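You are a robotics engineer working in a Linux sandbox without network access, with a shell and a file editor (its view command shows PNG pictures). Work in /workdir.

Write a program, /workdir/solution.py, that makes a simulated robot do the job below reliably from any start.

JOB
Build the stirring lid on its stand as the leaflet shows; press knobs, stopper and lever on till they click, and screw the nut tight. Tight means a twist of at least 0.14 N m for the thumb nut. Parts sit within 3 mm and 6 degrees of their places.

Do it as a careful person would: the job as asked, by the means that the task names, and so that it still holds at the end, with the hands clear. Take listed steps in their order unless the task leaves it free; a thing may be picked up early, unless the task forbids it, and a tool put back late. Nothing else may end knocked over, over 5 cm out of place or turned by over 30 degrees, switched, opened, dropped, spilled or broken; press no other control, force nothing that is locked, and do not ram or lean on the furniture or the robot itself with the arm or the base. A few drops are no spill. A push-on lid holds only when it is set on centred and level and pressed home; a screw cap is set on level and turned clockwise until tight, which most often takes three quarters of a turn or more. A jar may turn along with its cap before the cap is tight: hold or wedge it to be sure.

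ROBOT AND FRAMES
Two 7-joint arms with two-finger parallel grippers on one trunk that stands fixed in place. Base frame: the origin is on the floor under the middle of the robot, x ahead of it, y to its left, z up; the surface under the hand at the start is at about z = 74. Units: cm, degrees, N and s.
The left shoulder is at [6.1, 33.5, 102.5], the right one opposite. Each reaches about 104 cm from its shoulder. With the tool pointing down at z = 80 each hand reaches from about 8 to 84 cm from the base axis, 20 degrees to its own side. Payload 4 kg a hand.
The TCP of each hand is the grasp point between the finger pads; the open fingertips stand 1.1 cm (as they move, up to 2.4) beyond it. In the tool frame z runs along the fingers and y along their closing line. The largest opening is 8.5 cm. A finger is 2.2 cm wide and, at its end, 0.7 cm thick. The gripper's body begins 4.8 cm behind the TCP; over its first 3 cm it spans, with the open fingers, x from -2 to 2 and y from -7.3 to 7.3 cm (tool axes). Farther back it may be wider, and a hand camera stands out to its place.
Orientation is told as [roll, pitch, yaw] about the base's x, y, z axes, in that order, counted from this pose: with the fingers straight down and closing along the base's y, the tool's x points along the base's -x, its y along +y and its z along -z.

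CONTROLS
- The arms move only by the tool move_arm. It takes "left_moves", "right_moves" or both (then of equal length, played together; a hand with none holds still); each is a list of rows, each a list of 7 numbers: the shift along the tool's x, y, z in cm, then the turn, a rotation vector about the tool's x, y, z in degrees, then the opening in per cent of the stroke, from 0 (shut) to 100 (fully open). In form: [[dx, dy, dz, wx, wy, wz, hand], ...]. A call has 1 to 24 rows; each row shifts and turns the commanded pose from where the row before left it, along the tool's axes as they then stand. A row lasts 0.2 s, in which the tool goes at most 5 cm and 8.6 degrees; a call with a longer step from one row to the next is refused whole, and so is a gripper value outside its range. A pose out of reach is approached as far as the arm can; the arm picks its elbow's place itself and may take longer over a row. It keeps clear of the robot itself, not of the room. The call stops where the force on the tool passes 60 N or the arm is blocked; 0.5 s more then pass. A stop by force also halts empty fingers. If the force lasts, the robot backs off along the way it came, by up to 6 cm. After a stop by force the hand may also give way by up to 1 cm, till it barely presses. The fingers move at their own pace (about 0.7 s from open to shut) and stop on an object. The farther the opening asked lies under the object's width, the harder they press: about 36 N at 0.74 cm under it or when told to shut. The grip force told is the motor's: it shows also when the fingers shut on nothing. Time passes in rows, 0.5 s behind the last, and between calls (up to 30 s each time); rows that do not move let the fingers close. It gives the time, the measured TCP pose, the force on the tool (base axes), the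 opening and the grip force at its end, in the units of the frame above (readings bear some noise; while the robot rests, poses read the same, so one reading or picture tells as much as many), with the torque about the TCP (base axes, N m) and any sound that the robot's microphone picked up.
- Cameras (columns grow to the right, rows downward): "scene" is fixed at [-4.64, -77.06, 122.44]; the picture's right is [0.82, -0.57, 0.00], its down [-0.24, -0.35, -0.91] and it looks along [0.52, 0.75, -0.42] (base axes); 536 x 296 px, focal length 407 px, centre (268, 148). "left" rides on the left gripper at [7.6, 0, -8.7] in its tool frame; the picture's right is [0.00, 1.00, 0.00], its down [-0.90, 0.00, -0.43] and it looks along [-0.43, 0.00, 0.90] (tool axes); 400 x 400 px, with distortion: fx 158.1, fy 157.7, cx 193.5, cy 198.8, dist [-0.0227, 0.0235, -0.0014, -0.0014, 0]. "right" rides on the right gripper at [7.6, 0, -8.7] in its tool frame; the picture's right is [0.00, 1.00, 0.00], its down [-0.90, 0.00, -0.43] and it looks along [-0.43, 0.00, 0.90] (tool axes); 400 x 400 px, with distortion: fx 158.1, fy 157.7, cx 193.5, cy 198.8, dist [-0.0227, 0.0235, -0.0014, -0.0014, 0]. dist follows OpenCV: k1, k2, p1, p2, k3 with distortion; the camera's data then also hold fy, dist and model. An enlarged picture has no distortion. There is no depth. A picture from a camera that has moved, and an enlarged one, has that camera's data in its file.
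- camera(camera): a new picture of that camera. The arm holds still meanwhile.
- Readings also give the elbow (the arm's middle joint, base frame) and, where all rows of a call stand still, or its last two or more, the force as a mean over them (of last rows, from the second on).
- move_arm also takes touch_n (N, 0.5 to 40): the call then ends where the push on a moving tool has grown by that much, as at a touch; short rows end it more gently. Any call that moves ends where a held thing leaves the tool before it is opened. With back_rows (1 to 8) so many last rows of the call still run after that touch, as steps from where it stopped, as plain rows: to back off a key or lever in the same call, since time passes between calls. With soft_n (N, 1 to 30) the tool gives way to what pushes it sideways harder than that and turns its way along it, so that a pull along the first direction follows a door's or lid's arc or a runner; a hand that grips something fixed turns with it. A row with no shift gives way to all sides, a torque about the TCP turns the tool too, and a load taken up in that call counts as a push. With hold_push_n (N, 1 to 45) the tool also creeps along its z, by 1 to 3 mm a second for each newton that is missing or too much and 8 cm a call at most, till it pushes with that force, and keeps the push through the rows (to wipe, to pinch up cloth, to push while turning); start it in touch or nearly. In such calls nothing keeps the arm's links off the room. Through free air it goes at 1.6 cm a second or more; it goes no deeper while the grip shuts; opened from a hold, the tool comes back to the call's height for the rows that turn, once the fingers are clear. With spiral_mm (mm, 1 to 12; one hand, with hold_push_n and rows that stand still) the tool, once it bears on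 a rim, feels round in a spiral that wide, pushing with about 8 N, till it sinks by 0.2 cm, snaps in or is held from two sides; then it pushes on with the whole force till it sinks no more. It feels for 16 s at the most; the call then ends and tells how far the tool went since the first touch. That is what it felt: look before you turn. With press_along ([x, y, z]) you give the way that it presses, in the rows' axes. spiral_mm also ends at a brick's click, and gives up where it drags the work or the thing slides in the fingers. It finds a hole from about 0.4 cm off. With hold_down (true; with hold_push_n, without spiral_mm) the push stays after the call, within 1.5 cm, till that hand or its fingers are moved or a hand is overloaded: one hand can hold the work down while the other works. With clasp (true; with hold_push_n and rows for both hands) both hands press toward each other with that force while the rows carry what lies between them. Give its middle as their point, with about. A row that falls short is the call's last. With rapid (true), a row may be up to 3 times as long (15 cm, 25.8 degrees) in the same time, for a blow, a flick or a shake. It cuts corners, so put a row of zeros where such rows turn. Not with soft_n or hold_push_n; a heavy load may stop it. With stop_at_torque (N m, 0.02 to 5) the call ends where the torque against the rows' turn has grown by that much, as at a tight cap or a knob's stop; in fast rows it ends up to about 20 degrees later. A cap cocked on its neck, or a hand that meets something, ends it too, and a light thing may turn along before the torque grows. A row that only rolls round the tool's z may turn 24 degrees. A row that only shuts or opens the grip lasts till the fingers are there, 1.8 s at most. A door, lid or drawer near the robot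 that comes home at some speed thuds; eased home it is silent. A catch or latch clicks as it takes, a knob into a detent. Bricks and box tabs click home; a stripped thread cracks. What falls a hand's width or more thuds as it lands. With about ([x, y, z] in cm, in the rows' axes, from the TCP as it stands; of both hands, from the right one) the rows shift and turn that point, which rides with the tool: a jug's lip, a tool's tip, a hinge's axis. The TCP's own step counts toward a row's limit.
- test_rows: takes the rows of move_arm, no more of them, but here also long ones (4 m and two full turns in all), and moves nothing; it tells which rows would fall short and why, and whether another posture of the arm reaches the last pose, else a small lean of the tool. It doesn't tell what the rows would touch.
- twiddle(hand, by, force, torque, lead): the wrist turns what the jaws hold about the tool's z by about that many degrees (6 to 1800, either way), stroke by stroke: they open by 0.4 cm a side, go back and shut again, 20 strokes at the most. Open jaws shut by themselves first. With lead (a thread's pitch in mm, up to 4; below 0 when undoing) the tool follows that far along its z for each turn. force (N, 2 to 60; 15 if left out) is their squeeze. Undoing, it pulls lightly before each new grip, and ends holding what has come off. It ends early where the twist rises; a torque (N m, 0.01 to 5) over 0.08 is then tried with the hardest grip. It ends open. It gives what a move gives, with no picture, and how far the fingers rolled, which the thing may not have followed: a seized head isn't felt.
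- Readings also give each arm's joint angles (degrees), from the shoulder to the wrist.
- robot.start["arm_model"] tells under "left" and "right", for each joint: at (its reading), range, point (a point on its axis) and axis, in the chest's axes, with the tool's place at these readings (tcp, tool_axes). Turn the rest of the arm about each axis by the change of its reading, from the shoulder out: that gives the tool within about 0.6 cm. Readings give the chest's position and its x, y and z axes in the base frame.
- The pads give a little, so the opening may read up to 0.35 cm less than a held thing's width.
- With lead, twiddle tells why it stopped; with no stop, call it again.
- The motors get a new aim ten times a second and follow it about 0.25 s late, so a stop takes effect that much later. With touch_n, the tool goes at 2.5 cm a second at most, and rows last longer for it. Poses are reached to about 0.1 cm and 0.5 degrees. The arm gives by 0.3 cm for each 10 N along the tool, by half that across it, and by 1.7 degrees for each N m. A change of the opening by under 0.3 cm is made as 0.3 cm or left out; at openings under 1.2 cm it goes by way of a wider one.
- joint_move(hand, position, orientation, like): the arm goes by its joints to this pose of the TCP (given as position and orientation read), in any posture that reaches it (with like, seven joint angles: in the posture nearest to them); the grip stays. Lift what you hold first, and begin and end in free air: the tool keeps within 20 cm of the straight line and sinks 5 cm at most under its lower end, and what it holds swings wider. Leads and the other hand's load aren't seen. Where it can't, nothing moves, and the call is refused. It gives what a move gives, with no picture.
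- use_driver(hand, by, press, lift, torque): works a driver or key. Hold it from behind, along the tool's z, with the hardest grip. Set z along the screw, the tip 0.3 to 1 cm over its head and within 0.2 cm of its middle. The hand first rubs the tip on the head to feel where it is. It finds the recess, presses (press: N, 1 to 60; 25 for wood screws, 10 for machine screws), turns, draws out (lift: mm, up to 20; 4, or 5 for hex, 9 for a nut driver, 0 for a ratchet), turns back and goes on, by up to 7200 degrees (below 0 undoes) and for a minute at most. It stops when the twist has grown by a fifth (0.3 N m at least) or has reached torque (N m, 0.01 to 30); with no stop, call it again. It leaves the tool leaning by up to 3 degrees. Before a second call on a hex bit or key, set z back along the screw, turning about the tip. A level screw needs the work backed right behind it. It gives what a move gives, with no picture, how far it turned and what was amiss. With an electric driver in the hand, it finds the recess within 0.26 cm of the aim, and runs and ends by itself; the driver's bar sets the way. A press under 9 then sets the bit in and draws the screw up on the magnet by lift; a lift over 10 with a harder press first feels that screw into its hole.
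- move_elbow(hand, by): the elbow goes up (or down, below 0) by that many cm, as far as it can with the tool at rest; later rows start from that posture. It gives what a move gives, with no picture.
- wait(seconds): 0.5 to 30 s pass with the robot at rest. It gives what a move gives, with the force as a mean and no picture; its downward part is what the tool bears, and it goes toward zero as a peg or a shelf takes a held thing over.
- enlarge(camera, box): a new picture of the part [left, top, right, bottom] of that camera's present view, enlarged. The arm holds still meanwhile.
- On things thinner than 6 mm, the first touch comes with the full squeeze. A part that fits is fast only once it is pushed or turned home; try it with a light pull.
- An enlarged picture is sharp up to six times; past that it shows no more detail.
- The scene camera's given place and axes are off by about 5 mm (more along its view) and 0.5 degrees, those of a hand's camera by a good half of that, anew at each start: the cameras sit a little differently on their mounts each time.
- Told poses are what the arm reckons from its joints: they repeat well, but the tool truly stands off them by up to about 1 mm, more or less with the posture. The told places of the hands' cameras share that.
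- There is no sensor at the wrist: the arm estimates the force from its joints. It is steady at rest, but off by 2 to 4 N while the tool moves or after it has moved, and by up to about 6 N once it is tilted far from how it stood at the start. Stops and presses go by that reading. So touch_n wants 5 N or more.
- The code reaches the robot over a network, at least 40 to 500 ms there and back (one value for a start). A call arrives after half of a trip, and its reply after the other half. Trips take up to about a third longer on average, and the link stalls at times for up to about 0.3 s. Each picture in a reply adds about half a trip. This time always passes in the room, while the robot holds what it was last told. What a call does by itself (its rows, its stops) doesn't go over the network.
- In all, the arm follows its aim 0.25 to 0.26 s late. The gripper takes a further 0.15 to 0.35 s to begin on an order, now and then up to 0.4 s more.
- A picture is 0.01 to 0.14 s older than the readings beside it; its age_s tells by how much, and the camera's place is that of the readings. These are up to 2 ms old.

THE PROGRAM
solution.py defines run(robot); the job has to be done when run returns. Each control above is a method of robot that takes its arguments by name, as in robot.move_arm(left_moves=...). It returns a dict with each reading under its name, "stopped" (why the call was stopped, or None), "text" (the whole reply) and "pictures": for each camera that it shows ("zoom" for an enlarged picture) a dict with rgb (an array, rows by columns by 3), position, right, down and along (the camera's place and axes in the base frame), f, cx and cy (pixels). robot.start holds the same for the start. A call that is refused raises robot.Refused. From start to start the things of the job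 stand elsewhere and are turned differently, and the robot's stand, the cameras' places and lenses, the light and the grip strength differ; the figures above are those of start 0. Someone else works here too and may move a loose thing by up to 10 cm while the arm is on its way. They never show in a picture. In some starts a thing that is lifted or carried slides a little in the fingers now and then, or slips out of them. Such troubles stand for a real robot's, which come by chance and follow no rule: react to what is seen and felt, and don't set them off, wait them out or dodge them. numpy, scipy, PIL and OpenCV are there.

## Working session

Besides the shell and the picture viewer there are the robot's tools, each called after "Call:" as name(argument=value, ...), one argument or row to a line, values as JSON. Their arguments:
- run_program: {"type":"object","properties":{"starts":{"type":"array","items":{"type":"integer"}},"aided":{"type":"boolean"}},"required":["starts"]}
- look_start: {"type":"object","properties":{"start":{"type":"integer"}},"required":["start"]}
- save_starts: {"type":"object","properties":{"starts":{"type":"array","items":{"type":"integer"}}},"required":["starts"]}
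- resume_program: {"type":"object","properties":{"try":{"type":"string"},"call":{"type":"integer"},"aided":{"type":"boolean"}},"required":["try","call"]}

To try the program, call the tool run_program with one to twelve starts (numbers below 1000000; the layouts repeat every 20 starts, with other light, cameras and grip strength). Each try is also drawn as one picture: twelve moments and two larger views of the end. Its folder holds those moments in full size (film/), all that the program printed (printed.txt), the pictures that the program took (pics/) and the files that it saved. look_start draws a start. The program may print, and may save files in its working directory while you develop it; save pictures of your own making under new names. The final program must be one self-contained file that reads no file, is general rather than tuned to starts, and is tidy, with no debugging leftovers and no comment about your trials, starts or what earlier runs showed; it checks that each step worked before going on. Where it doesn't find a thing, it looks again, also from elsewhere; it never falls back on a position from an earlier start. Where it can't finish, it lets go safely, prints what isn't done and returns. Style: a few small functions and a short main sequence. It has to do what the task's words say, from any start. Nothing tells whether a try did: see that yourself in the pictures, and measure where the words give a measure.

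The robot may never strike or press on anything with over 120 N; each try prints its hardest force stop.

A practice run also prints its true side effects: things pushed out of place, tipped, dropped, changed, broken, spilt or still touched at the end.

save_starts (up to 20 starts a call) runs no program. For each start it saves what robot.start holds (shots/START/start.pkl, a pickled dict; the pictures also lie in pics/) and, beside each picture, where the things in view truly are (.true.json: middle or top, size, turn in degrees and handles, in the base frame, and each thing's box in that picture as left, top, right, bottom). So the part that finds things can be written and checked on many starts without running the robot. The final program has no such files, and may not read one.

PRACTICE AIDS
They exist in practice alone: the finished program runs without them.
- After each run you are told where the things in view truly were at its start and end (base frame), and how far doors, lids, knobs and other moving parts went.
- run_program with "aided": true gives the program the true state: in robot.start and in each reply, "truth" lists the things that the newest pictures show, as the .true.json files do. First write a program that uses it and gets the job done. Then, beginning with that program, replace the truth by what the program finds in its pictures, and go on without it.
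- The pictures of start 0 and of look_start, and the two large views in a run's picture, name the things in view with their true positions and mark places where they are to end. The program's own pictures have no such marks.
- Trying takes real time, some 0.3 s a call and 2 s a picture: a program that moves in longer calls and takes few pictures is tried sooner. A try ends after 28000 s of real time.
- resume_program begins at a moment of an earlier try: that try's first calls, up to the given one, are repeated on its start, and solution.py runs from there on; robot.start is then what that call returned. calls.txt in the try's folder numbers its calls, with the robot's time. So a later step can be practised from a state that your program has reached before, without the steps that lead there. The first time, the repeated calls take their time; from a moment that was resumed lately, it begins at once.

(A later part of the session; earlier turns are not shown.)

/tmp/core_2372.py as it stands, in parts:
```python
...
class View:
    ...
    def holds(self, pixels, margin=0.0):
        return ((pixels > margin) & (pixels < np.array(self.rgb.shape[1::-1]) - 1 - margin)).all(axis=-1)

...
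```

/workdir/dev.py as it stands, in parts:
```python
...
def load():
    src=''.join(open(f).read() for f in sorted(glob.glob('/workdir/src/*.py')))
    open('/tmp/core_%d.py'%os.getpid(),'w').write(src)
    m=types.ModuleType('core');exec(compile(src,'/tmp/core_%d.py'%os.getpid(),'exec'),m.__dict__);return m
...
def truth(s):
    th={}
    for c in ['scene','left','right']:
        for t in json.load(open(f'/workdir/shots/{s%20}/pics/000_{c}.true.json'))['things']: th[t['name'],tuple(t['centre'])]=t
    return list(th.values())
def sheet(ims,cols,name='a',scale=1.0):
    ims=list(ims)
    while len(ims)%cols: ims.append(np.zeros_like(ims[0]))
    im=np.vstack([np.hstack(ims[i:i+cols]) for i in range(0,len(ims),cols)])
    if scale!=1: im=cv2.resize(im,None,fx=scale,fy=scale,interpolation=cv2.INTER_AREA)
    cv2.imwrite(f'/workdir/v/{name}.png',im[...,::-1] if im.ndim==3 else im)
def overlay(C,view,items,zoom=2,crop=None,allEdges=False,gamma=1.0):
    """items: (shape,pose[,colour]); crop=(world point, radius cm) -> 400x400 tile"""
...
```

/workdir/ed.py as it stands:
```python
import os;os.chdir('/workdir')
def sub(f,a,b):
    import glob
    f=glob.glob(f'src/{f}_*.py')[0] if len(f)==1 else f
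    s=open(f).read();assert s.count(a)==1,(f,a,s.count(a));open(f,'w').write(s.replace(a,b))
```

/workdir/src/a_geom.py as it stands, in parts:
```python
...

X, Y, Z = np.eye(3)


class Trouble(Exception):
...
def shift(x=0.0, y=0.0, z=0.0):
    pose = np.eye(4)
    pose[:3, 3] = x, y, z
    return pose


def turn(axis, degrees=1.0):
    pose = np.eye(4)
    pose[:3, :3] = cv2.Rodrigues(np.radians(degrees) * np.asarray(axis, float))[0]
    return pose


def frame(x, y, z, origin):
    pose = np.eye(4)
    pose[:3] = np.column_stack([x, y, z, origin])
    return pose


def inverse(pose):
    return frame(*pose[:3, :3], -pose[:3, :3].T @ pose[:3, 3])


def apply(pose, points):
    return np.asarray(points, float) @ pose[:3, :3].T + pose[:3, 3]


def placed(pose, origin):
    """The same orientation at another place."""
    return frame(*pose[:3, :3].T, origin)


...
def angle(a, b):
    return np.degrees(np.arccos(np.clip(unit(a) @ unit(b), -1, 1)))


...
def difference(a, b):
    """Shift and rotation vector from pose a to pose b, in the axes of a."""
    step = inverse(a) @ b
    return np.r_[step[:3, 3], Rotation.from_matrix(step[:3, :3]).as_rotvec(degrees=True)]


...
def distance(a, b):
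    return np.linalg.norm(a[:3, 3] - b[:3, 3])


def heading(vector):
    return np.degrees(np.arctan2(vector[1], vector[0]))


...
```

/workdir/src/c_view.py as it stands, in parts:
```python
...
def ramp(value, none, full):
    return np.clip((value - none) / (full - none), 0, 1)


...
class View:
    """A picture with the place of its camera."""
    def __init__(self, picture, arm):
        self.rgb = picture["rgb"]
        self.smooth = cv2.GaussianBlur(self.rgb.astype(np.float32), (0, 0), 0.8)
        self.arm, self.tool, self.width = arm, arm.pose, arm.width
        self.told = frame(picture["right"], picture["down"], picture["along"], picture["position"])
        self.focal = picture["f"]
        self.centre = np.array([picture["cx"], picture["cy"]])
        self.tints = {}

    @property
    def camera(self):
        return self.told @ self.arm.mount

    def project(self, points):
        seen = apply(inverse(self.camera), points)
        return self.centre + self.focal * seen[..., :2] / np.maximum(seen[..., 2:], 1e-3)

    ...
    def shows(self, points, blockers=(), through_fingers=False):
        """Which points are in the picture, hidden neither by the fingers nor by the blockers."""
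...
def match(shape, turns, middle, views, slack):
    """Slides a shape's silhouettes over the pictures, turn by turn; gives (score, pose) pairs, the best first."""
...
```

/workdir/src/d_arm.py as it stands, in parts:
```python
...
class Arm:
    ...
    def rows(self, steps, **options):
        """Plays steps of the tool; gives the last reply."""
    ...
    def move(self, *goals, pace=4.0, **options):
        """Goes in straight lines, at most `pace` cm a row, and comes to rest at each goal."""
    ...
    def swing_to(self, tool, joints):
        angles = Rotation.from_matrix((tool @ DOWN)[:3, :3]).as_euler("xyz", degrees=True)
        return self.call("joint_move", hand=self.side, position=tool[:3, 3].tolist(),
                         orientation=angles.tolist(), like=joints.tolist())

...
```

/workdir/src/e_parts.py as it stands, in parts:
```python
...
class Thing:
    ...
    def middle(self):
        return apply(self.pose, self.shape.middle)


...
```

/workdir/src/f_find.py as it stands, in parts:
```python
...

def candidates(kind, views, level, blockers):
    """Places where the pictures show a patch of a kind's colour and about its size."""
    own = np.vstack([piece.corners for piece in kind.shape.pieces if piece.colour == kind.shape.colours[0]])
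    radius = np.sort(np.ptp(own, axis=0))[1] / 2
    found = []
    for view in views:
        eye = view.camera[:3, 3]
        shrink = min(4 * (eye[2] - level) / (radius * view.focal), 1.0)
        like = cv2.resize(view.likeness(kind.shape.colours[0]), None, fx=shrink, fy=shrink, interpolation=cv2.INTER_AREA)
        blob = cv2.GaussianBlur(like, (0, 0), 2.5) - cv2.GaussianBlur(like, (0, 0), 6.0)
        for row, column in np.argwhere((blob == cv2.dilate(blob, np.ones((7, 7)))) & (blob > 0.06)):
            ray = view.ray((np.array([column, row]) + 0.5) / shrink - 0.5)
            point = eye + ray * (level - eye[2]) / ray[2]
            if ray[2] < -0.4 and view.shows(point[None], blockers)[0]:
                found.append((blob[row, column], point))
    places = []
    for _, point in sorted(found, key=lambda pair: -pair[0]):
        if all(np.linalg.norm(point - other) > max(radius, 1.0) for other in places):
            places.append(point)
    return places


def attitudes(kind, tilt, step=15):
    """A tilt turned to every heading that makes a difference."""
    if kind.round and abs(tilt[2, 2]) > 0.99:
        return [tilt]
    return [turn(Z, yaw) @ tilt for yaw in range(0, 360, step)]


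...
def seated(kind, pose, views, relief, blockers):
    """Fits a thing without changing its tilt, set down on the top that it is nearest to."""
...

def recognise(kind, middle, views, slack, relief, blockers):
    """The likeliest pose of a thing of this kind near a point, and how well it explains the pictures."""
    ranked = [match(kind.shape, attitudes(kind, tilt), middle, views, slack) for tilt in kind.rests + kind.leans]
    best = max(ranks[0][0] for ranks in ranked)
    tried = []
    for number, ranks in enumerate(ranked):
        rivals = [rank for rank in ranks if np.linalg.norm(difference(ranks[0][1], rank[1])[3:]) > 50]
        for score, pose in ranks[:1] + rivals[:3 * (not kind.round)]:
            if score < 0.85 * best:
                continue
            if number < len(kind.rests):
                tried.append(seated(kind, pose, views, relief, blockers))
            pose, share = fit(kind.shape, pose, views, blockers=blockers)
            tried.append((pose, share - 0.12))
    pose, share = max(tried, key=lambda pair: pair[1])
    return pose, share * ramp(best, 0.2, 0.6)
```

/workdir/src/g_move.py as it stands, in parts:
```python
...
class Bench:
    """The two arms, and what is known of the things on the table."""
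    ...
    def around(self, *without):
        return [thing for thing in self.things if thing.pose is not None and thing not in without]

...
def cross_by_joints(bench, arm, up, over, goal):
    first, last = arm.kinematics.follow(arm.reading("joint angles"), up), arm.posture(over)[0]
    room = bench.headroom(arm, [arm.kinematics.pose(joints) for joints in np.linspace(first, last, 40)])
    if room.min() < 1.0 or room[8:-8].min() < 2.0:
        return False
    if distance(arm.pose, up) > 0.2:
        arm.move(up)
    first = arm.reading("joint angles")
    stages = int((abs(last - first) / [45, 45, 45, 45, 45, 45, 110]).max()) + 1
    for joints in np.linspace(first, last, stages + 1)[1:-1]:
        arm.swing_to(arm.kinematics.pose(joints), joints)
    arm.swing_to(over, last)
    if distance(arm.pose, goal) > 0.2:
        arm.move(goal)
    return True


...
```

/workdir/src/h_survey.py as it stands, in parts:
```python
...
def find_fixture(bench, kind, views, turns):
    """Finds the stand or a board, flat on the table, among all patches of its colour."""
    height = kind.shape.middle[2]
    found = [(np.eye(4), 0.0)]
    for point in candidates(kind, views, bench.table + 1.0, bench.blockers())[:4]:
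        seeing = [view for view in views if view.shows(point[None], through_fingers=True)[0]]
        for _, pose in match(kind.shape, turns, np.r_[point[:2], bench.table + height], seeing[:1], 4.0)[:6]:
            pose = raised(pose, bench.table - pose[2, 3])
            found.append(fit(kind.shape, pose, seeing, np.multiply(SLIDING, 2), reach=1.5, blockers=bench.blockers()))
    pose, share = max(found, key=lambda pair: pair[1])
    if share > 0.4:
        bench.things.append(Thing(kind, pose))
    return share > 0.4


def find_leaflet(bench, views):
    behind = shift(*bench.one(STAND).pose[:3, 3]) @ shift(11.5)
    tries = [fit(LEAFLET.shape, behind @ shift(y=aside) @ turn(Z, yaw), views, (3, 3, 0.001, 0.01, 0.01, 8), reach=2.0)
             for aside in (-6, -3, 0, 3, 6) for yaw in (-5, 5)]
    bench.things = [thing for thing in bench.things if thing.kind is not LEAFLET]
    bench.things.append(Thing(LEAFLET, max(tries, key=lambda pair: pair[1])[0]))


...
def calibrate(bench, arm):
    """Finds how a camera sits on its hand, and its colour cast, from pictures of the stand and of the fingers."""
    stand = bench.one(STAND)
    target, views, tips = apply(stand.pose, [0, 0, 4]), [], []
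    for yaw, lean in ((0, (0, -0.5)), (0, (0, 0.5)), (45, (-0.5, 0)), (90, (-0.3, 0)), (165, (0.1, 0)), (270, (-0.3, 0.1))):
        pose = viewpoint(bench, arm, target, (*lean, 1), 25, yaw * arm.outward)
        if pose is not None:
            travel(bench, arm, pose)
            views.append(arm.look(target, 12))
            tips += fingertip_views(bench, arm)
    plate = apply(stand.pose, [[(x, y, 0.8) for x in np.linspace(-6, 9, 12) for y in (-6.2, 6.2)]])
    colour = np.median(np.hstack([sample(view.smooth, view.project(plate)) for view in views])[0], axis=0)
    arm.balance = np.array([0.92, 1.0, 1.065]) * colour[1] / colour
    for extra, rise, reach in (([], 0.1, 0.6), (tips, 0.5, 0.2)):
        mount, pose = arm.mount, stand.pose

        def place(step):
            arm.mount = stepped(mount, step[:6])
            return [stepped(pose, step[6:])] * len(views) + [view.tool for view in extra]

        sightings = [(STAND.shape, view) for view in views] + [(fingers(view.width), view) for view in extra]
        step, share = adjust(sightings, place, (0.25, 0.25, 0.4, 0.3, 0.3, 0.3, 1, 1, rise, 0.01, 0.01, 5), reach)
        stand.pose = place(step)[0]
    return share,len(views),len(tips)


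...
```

```bash
cd /workdir && python3 - <<'E'
from ed import sub
sub('h','    return share,len(views),len(tips)\n','    return share\n')
s=open('src/f_find.py').read()
a=s.index('def recognise(')
s=s[:a]+'''def silhouettes(kind, middle, views, slack):
    """For each tilt that a kind may have, its best matches near a point."""
    return [match(kind.shape, attitudes(kind, tilt), middle, views, slack) for tilt in kind.rests + kind.leans]


def recognise(kind, ranked, views, relief, blockers):
    """The likeliest pose among the matches of a kind, and how well it explains the pictures."""
    best = max(ranks[0][0] for ranks in ranked)
    tried = []
    for number, ranks in enumerate(ranked):
        rivals = [rank for rank in ranks if np.linalg.norm(difference(ranks[0][1], rank[1])[3:]) > 50]
        for score, pose in ranks[:1] + rivals[:3 * (not kind.round)]:
            if score < 0.85 * best:
                continue
            if number < len(kind.rests):
                tried.append(seated(kind, pose, views, relief, blockers))
            pose, share = fit(kind.shape, pose, views, blockers=blockers)
            tried.append((pose, share - 0.12))
    pose, share = max(tried, key=lambda pair: pair[1])
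    return pose, share * ramp(best, 0.2, 0.6)
'''
open('src/f_find.py','w').write(s)
sub('f','''def attitudes(kind, tilt, step=15):
    """A tilt turned to every heading that makes a difference."""
    if kind.round and abs(tilt[2, 2]) > 0.99:
        return [tilt]
    return [turn(Z, yaw) @ tilt for yaw in range(0, 360, step)]''','''def attitudes(kind, tilt):
    """A tilt turned to every heading that makes a difference."""
    if kind.round and abs(tilt[2, 2]) > 0.99:
        return [tilt]
    return [turn(Z, yaw) @ tilt for yaw in range(0, 360, 15 if kind.shape.radius < 4 else 6)]''')
E
cat >> src/h_survey.py <<'E'


def steepest(views, point, blockers):
    """The two pictures that show a point most nearly from above."""
    seeing = [view for view in views if view.shows(point[None], blockers)[0]]
    return sorted(seeing, key=lambda view: angle(view.camera[:3, 3] - point, Z))[:2]


def taken(bench, point):
    """Whether a part that is already known fills this point."""
    return any(piece.holds(apply(inverse(thing.pose), point), 0.3) for thing in bench.around()
               if thing.kind not in FIXTURES for piece in thing.shape.pieces)


def take_stock(bench, views, kinds, floor):
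    """Looks through panoramas for the parts whose places are not known, among things that lie about as high as a floor."""
    for kind in kinds:
        wanted = [thing for thing in bench.all(kind) if thing.pose is None]
        if not wanted:
            continue
        blockers, relief, level = bench.blockers(), bench.relief(), floor + kind.shape.middle[2]
        slack = 1.3 + np.linalg.norm(kind.shape.pieces[0].corners.mean(axis=0) - kind.shape.middle)
        leads, found = [], []
        for point in candidates(kind, views, level, blockers)[:len(wanted) + 5]:
            seeing = steepest(views, point, blockers)
            if seeing and not taken(bench, point):
                leads.append((silhouettes(kind, point, seeing, slack), seeing))
        for ranked, seeing in sorted(leads, key=lambda lead: -max(ranks[0][0] for ranks in lead[0]))[:len(wanted) + 2]:
            found.append(recognise(kind, ranked, seeing, relief, blockers))
        print(kind.name,[round(float(f[1]),2) for f in found],[round(float(max(r[0][0] for r in l[0])),2) for l in leads])
        for pose, share in sorted(found, key=lambda pair: -pair[1]):
            if wanted and share > 0.25 and not taken(bench, apply(pose, kind.shape.middle)):
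                wanted.pop().pose = pose
E
python3 - <<'E'
from ed import sub
sub('b','''    def moved(self, pose):''','''    def holds(self, points, margin=0.0):
        return (points @ self.planes[:, :3].T < self.planes[:, 3] + margin).all(axis=-1)

    def moved(self, pose):''')
sub('e','''

class Thing:''','''
FIXTURES = [STAND, SMALL_BOARD, LARGE_BOARD, LEAFLET]
PLAINEST_FIRST = [LID, LINK, PADDLE, LEVER, BAR, KNOB, SEAL, WASHER, SHUTTER, NUT, STOPPER, LONG_SPRING, SHORT_SPRING]


class Thing:''')
E
cat >> dev.py <<'E'
NAMES={'clamp knob':'KNOB','vent stopper':'STOPPER','spout shutter':'SHUTTER','short spring':'SHORT_SPRING','thumb lever':'LEVER','shaft seal':'SEAL','long spring':'LONG_SPRING','link frame':'LINK','thrust washer':'WASHER','drive bar':'BAR','thumb nut':'NUT','pouring lid':'LID','stirring paddle':'PADDLE'}
def kinds(C): return {k.name:k for k in C.FIXTURES+C.PLAINEST_FIRST}
def fakebench(C,s=0):
    st=pickle.load(open(f'/workdir/shots/{s%20}/start.pkl','rb'))
    return C.Bench(types.SimpleNamespace(start=st))
def loadpano(C,run):
    D=pickle.load(open(run+'/pano.pkl','rb'));b=fakebench(C,int(run.split('start')[-1]));A={a.side:a for a in b.arms};V=[]
    for k,a in A.items(): a.mount,a.balance=D['arms'][k]
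    for rgb,told,f,c,tool,w,side in D['views']:
        v=C.View(dict(rgb=rgb,right=told[:3,0],down=told[:3,1],along=told[:3,2],position=told[:3,3],f=f,cx=c[0],cy=c[1]),A[side]);v.tool,v.width=tool,w;V.append(v)
    b.things=[C.Thing(kinds(C)[n],p) for n,p in D['things']];b.table=b.one(C.STAND).pose[2,3]
    return b,V
E
cat > t4.py <<'E'
import dev,numpy as np,sys,time,glob,pickle
C=dev.load();np.set_printoptions(precision=2,suppress=True,linewidth=170)
for run in sys.argv[1:]:
    s=int(run.split('start')[-1]);b,V=dev.loadpano(C,run);t0=time.time();b.unseen=0
    C.find_leaflet(b,V)
    for kind,side in((C.LARGE_BOARD,'left'),(C.SMALL_BOARD,'right')):
        ok=C.find_fixture(b,kind,[v for v in V if v.arm.side==side],[C.turn(C.Z,y) for y in range(-30,31,5)])
        print(kind.name,ok,ok and (b.one(kind).pose[:3,3],C.heading(b.one(kind).pose[:3,0])))
    t1=time.time()
    b.things+=[C.Thing(k) for k in C.PLAINEST_FIRST+[C.KNOB]*3]
    C.take_stock(b,V,C.PLAINEST_FIRST,b.table+1)
    print(s,'time',t1-t0,time.time()-t1)
    for t in dev.truth(s):
        if t['name'] not in dev.NAMES: continue
        K=getattr(C,dev.NAMES[t['name']]);c=np.array(t['centre']);m=[x for x in b.all(K) if x.pose is not None]
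        if not m: print('  MISSING',t['name']);continue
        x=min(m,key=lambda x:np.linalg.norm(x.middle-c));e=x.middle-c;tilt=C.angle(x.pose[:3,2],C.Z)
        if abs(e).max()>.35 or min(abs(tilt-t['tilt']),abs(180-tilt-t['tilt']))>10: print('  ',t['name'],e,round(tilt),t['tilt'])
    pickle.dump([(t.kind.name,t.pose) for t in b.things],open(run+'/stock.pkl','wb'))
dev.sheet([dev.overlay(C,v,[(t.shape,t.pose) for t in b.around()],1)[:800] for v in V[1:3]],1)
E
python3 t4.py runs/013_start0
```

```text
board of large parts True (array([44.76, 31.87, 74.07]), np.float64(0.4675608479381685))
board of small parts True (array([ 43.97, -20.43,  74.07]), np.float64(-0.00010832179261545158))
lid [0.81, 0.0, 0.0] [0.85, 0.18, 0.05]
link frame [0.78, 0.78, 0.0] [0.71, 0.72, 0.1]
paddle [0.18, 0.3, 0.05] [0.46, 0.51, 0.5, 0.43, 0.47, 0.45]
lever [0.87, 0.87] [0.86, 0.87]
drive bar [0.76] [0.76]
knob [0.75, 0.81, 0.76, 0.77] [0.71, 0.8, 0.78, 0.8]
seal [0.7, -0.0] [0.57, 0.11]
washer [0.05] [0.34]
shutter [0.74, 0.15, 0.05] [0.64, 0.83, 0.47, 0.47, 0.37, 0.48]
thumb nut [0.98, 0.16, 0.12] [0.84, 0.49, 0.38, 0.36]
stopper [0.63, 0.16, 0.27] [0.72, 0.49, 0.31, 0.43, 0.4, 0.43]
long spring [0.9, 0.53, 0.19] [0.72, 0.66, 0.28, 0.26, 0.42, 0.39]
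short spring [1.0, 0.22, 0.28] [0.81, 0.41, 0.37, 0.33, 0.42, 0.28]
0 time 4.086775064468384 36.29329013824463
   stirring paddle [ 9.33 -7.83  2.42] 0 0
  MISSING thrust washer
   clamp knob [-5.15 -6.51 -1.34] 90 0
```

View /workdir/v/a.png

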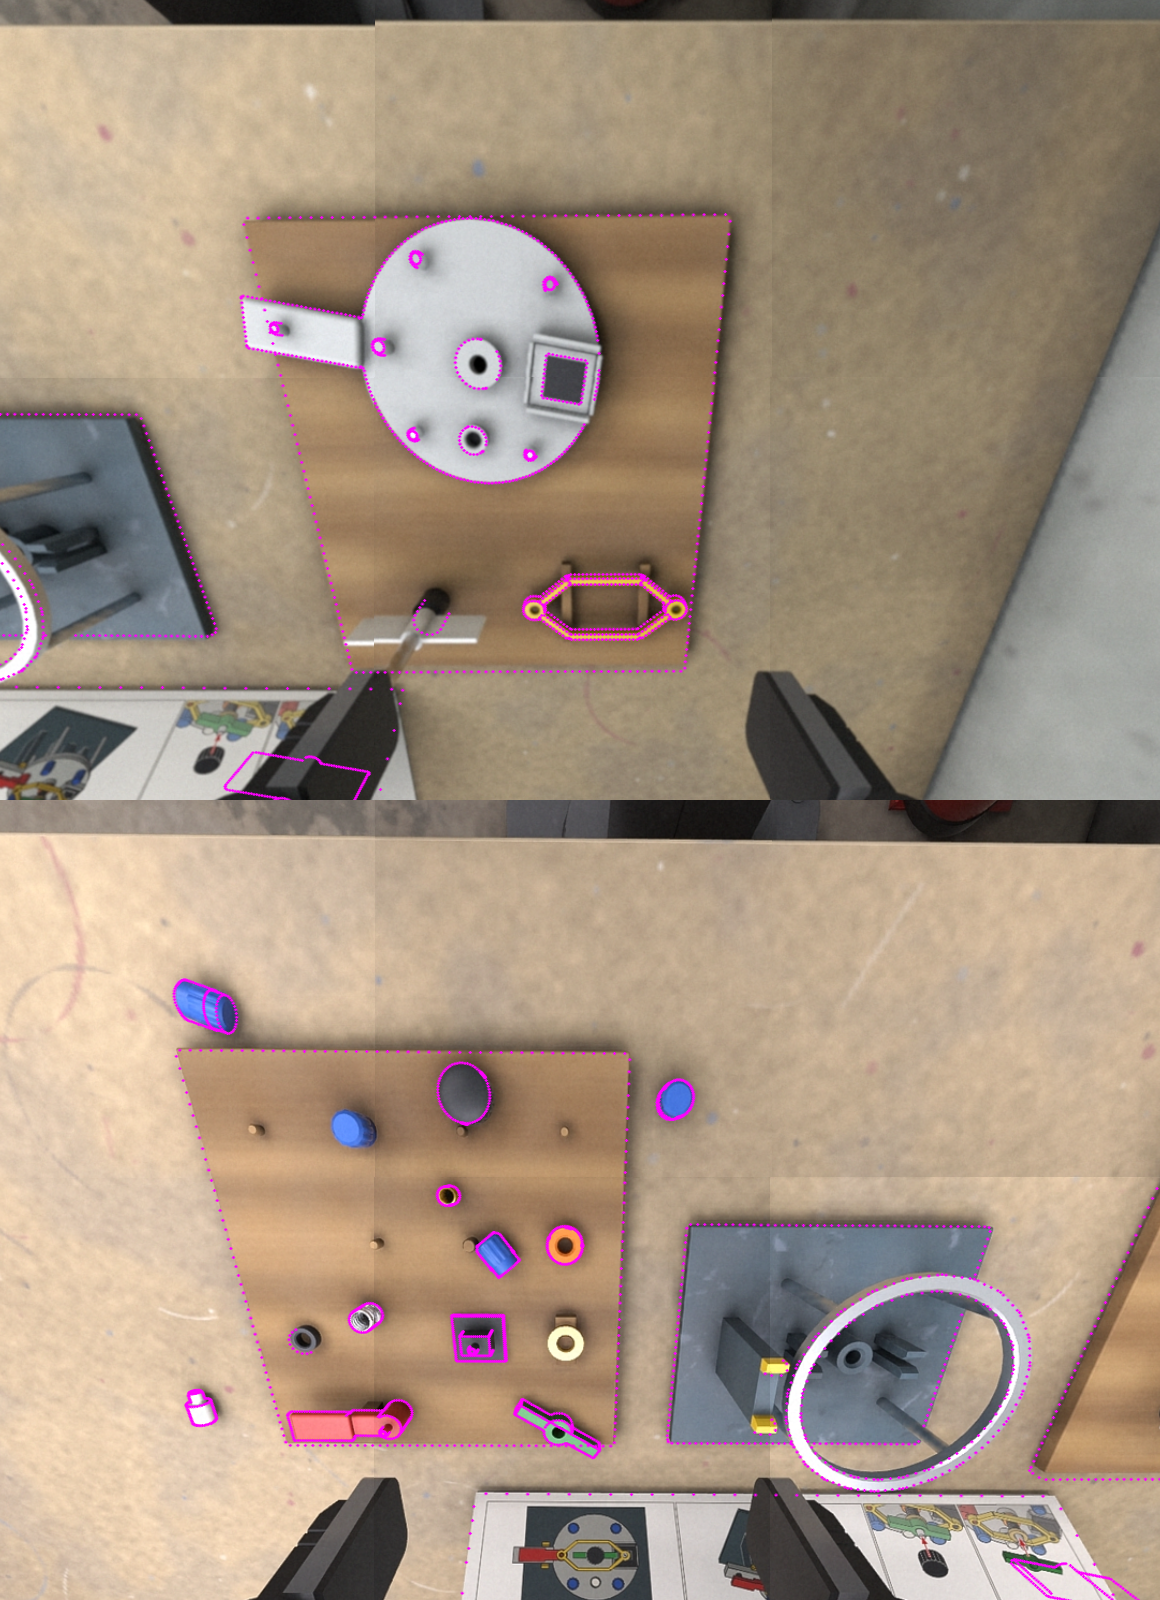

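```bash
cd /workdir && python3 - <<'E'
import json,glob,numpy as np,os
F=sorted(glob.glob('runs/013_start0/pics/*_zoom.json'),key=lambda f:int(os.path.basename(f).split('_')[0]))
for f in F[21:29]:
    p=json.load(open(f));print(os.path.basename(f),*[np.round(p[k],4).tolist() for k in('position','right','along','f','cx','cy','age_s')])
E
python3 -m cProfile -s tottime t4.py runs/013_start0 | grep -A14 tottime | cut -c1-150
```

```text
045_zoom.json [37.99, 19.98, 104.0] [-0.0015, 1.0, 0.0015] [0.4285, 0.0021, -0.9035] 461.0 -176.7 207.7 0.042
047_zoom.json [38.02, 36.05, 104.05] [0.0019, 1.0, 0.003] [0.4264, 0.0019, -0.9045] 476.9 567.3 583.3 0.029
048_zoom.json [38.01, 36.05, 104.04] [0.0025, 1.0, 0.0014] [0.4281, 0.0001, -0.9037] 462.2 561.0 207.7 0.026
049_zoom.json [37.94, 36.1, 103.98] [0.0025, 1.0, -0.002] [0.4324, -0.0029, -0.9017] 463.3 192.1 577.2 0.023
050_zoom.json [37.95, 36.08, 103.98] [0.0026, 1.0, -0.0025] [0.4328, -0.0034, -0.9015] 460.8 192.1 207.6 0.042
051_zoom.json [37.94, 36.09, 103.99] [0.0023, 1.0, -0.0023] [0.4327, -0.0031, -0.9016] 475.6 -184.0 582.6 0.049
052_zoom.json [37.94, 36.09, 103.99] [0.0022, 1.0, -0.0022] [0.4328, -0.003, -0.9015] 461.0 -176.7 207.7 0.046
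057_zoom.json [47.92, -7.1, 100.43] [0.0011, 1.0, 0.0007] [0.4321, 0.0002, -0.9018] 275.2 52.2 327.3 0.048
   ncalls  tottime  percall  cumtime  percall filename:lineno(function)
     7560    7.827    0.001    7.827    0.001 {matchTemplate}
   386957    2.621    0.000    2.743    0.000 core_2945.py:46(apply)
    10458    2.236    0.000    3.749    0.000 core_2945.py:174(entries)
   349048    2.168    0.000    2.168    0.000 {method 'reduce' of 'numpy.ufunc' objects}
   162106    1.961    0.000    7.559    0.000 core_2945.py:262(project)
   263652    1.888    0.000    2.701    0.000 _shape_base_impl.py:628(column_stack)
    20916    1.405    0.000    1.405    0.000 {method 'reduceat' of 'numpy.ufunc' objects}
     3002    1.401    0.000   14.615    0.005 core_2945.py:303(find_edges)
   182347    1.396    0.000    4.746    0.000 core_2945.py:42(inverse)
   493193    1.285    0.000    1.820    0.000 _twodim_base_impl.py:176(eye)
    58009    1.181    0.000    3.938    0.000 numeric.py:1556(cross)
    69742    1.081    0.000    5.516    0.000 core_2945.py:379(place)
     3038    1.056    0.000    4.808    0.002 core_2945.py:183(outline)
    74727    1.019    0.000    1.019    0.000 {Rodrigues}
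```

```bash
cd /workdir && python3 - <<'E'
from ed import sub
s=open('src/h_survey.py').read()
a=s.index('def steepest(')
s=s[:a]+'''def taken(bench, point):
    """Whether a part that is already known, or the leaflet, fills this point."""
    behind = apply(inverse(bench.one(LEAFLET).pose), point)
    return (behind[0] > 0.5 * behind[2] and abs(behind[1]) < 22) or any(
        piece.holds(apply(inverse(thing.pose), point), 0.3)
        for thing in bench.around() if thing.kind not in FIXTURES for piece in thing.shape.pieces)


def sightings(bench, kind, views, floor):
    """Yields the pose and the share of each likely sight of a kind of part that lies about as high as a floor."""
    offset = kind.shape.pieces[0].corners.mean(axis=0) - kind.shape.middle
    points = candidates(kind, views, floor + kind.shape.middle[2] + offset[2])
    for point in itertools.islice((point for point in points if not taken(bench, point)), 8):
        seeing = sorted((view for view in views if view.shows(point[None])[0]),
                        key=lambda view: angle(view.camera[:3, 3] - point, Z))
        yield recognise(kind, point - offset * Z, seeing[:2], 1.3 + np.linalg.norm(offset), bench.relief(), bench.blockers())


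def take_stock(bench, views, kinds, floor):
    """Looks through panoramas for the parts whose places are not known."""
    for kind in kinds:
        wanted, doubtful = [thing for thing in bench.all(kind) if thing.pose is None], []
        for pose, share in sightings(bench, kind, views, floor) if wanted else ():
            print(kind.name,round(float(share),2),end=', ')
            if share < 0.55:
                doubtful.append((pose, share))
            elif not taken(bench, apply(pose, kind.shape.middle)):
                wanted.pop().pose = pose
            if not wanted:
                break
        for pose, share in sorted(doubtful, key=lambda pair: -pair[1]):
            if wanted and share > 0.3 and not taken(bench, apply(pose, kind.shape.middle)):
                wanted.pop().pose = pose
'''
open('src/h_survey.py','w').write(s)
sub('f','''def silhouettes(kind, middle, views, slack):
    """For each tilt that a kind may have, its best matches near a point."""
    return [match(kind.shape, attitudes(kind, tilt), middle, views, slack) for tilt in kind.rests + kind.leans]


def recognise(kind, ranked, views, relief, blockers):
    """The likeliest pose among the matches of a kind, and how well it explains the pictures."""
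    best = max(ranks[0][0] for ranks in ranked)
    tried = []
''','''def recognise(kind, middle, views, slack, relief, blockers):
    """The likeliest pose of a thing of this kind near a point, and how well it explains the pictures."""
    ranked = [match(kind.shape, attitudes(kind, tilt), middle, views, slack) for tilt in kind.rests + kind.leans]
    best = max(ranks[0][0] for ranks in ranked)
    if best < 0.3:
        return ranked[0][0][1], 0.0
    tried = []
''')
sub('f','level, blockers):','level):');sub('f','view.shows(point[None], blockers)[0]:','view.shows(point[None])[0]:')
sub('h','bench.table + 1.0, bench.blockers())','bench.table + 1.0)')
sub('g','''    arm.swing_to(over, last)
    if distance(arm.pose, goal) > 0.2:
        arm.move(goal)
''','''    arm.swing_to(over, last)
    arm.rows(np.zeros((2, 6))) if over is goal or distance(over, goal) < 0.2 else arm.move(goal)
''')
sub('g','''    arm.rows(np.zeros((2, 6))) if over is goal or distance(over, goal) < 0.2 else arm.move(goal)
''','''    arm.aim = over
    arm.move(goal)
''')
sub('g','''    arm.aim = over
''','')
sub('c','''        self.tints = {}

    @property
    def camera(self):
        return self.told @ self.arm.mount

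    def project(self, points):
        seen = apply(inverse(self.camera), points)
''','''        self.back = inverse(self.told)
        self.tints = {}

    @property
    def camera(self):
        return self.told @ self.arm.mount

    def project(self, points):
        seen = apply(inverse(self.camera), points)
''')
sub('c','''        self.back = inverse(self.told)
''','')
sub('a','''    return frame(*pose[:3, :3], -pose[:3, :3].T @ pose[:3, 3])
''','''    back = pose.T.copy()
    back[:3, 3], back[3, :3] = -pose[:3, 3] @ pose[:3, :3], 0
    return back
''')
sub('a','''    return frame(*pose[:3, :3].T, origin)
''','''    pose = pose.copy()
    pose[:3, 3] = origin
    return pose
''')
sub('a','''X, Y, Z = np.eye(3)
''','''X, Y, Z = np.eye(3)
IDENTITY = np.eye(4)
''')
sub('a','''    pose = np.eye(4)
    pose[:3, 3] = x, y, z
    return pose
''','''    return placed(IDENTITY, (x, y, z))
''')
sub('a','''    pose = np.eye(4)
    pose[:3, :3] = cv2''','''    pose = IDENTITY.copy()
    pose[:3, :3] = cv2''')
E
python3 t4.py runs/013_start*
```

```text
board of large parts True (array([44.76, 31.87, 74.07]), np.float64(0.4675608479381685))
board of small parts True (array([ 43.97, -20.43,  74.07]), np.float64(-0.00010832179261545158))
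lid 0.81, link frame 0.78, paddle -0.01, paddle -0.04, paddle 0.0, paddle 0.04, paddle 0.0, paddle 0.0, paddle 0.0, paddle 0.0, lever 0.87, drive bar 0.76, knob 0.76, knob 0.76, knob 0.81, knob 0.74, seal 0.7, washer 0.27, washer 0.51, washer 1.0, shutter 0.16, shutter 0.74, thumb nut 0.98, stopper 0.63, long spring 0.9, short spring 1.0, 0 time 3.1880853176116943 21.974509716033936
  MISSING stirring paddle
board of large parts True (array([38.58, 33.19, 74.16]), np.float64(2.2976568105838813))
board of small parts True (array([ 38.88, -15.41,  74.16]), np.float64(0.09986592363801905))
lid 0.83, link frame 0.85, paddle 0.18, paddle -0.01, paddle 0.24, paddle 0.12, paddle 0.05, paddle -0.02, paddle 0.04, paddle 0.0, lever 0.8, drive bar 0.86, knob 0.71, knob 0.89, knob 0.79, knob 0.81, seal 0.78, washer 1.0, shutter 0.14, shutter 0.7, thumb nut 0.95, stopper 0.84, long spring 0.09, long spring 0.17, long spring 0.09, long spring 0.27, long spring 0.14, long spring 0.5, long spring 0.0, long spring 0.15, short spring 0.81, 12 time 3.46626353263855 26.563262939453125
  MISSING stirring paddle
   long spring [18.04 45.59 -1.3 ] 90 0
board of large parts True (array([43.62, 32.63, 74.19]), np.float64(9.307546107963805))
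board of small parts True (array([ 43.93, -20.49,  74.19]), np.float64(0.19367378507422678))
lid 0.86, link frame 0.85, paddle 0.05, paddle 0.0, paddle 0.21, paddle 0.1, paddle 0.0, paddle -0.01, paddle 0.0, paddle 0.0, lever 0.86, drive bar 0.85, knob 0.86, knob 0.68, knob 0.75, knob 0.87, seal 0.87, washer 0.4, washer 0.38, washer 1.0, shutter 0.72, thumb nut 0.95, stopper 0.6, long spring 0.74, short spring 0.88, 15 time 3.664045572280884 16.873703002929688
  MISSING stirring paddle
board of large parts True (array([48.2 , 39.9 , 74.07]), np.float64(1.4014571560094833))
board of small parts True (array([48.84, -5.56, 74.07]), np.float64(-0.045292162347300005))
lid 0.87, link frame 0.0, link frame 0.87, paddle 0.1, paddle 0.07, paddle -0.06, paddle 0.0, paddle -0.02, paddle 0.0, paddle 0.03, paddle 0.0, lever 0.82, drive bar 0.82, knob 0.72, knob 0.76, knob 0.92, knob 0.59, knob 0.75, seal 0.9, washer 1.0, shutter 0.68, thumb nut 0.97, stopper 0.79, long spring 0.44, long spring 0.23, long spring 0.0, long spring 0.0, long spring 0.0, long spring 0.19, long spring 0.83, short spring 0.87, 2 time 3.464510440826416 17.270289659500122
  MISSING stirring paddle
board of large parts True (array([43.99, 41.28, 74.2 ]), np.float64(-1.772210174708179))
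board of small parts True (array([ 43.86, -10.44,  74.2 ]), np.float64(-0.062430006546467035))
lid 0.81, link frame 0.0, link frame 0.85, paddle 0.01, paddle 0.19, paddle -0.06, paddle -0.02, paddle 0.04, paddle 0.0, paddle 0.17, paddle 0.0, lever 0.79, drive bar 0.84, knob 0.88, knob 0.91, knob 0.96, knob 0.75, seal 0.82, washer 1.0, shutter 0.2, shutter 0.7, thumb nut 0.69, stopper 0.82, long spring 1.0, short spring 0.97, 9 time 3.1728806495666504 16.995511054992676
  MISSING stirring paddle
```

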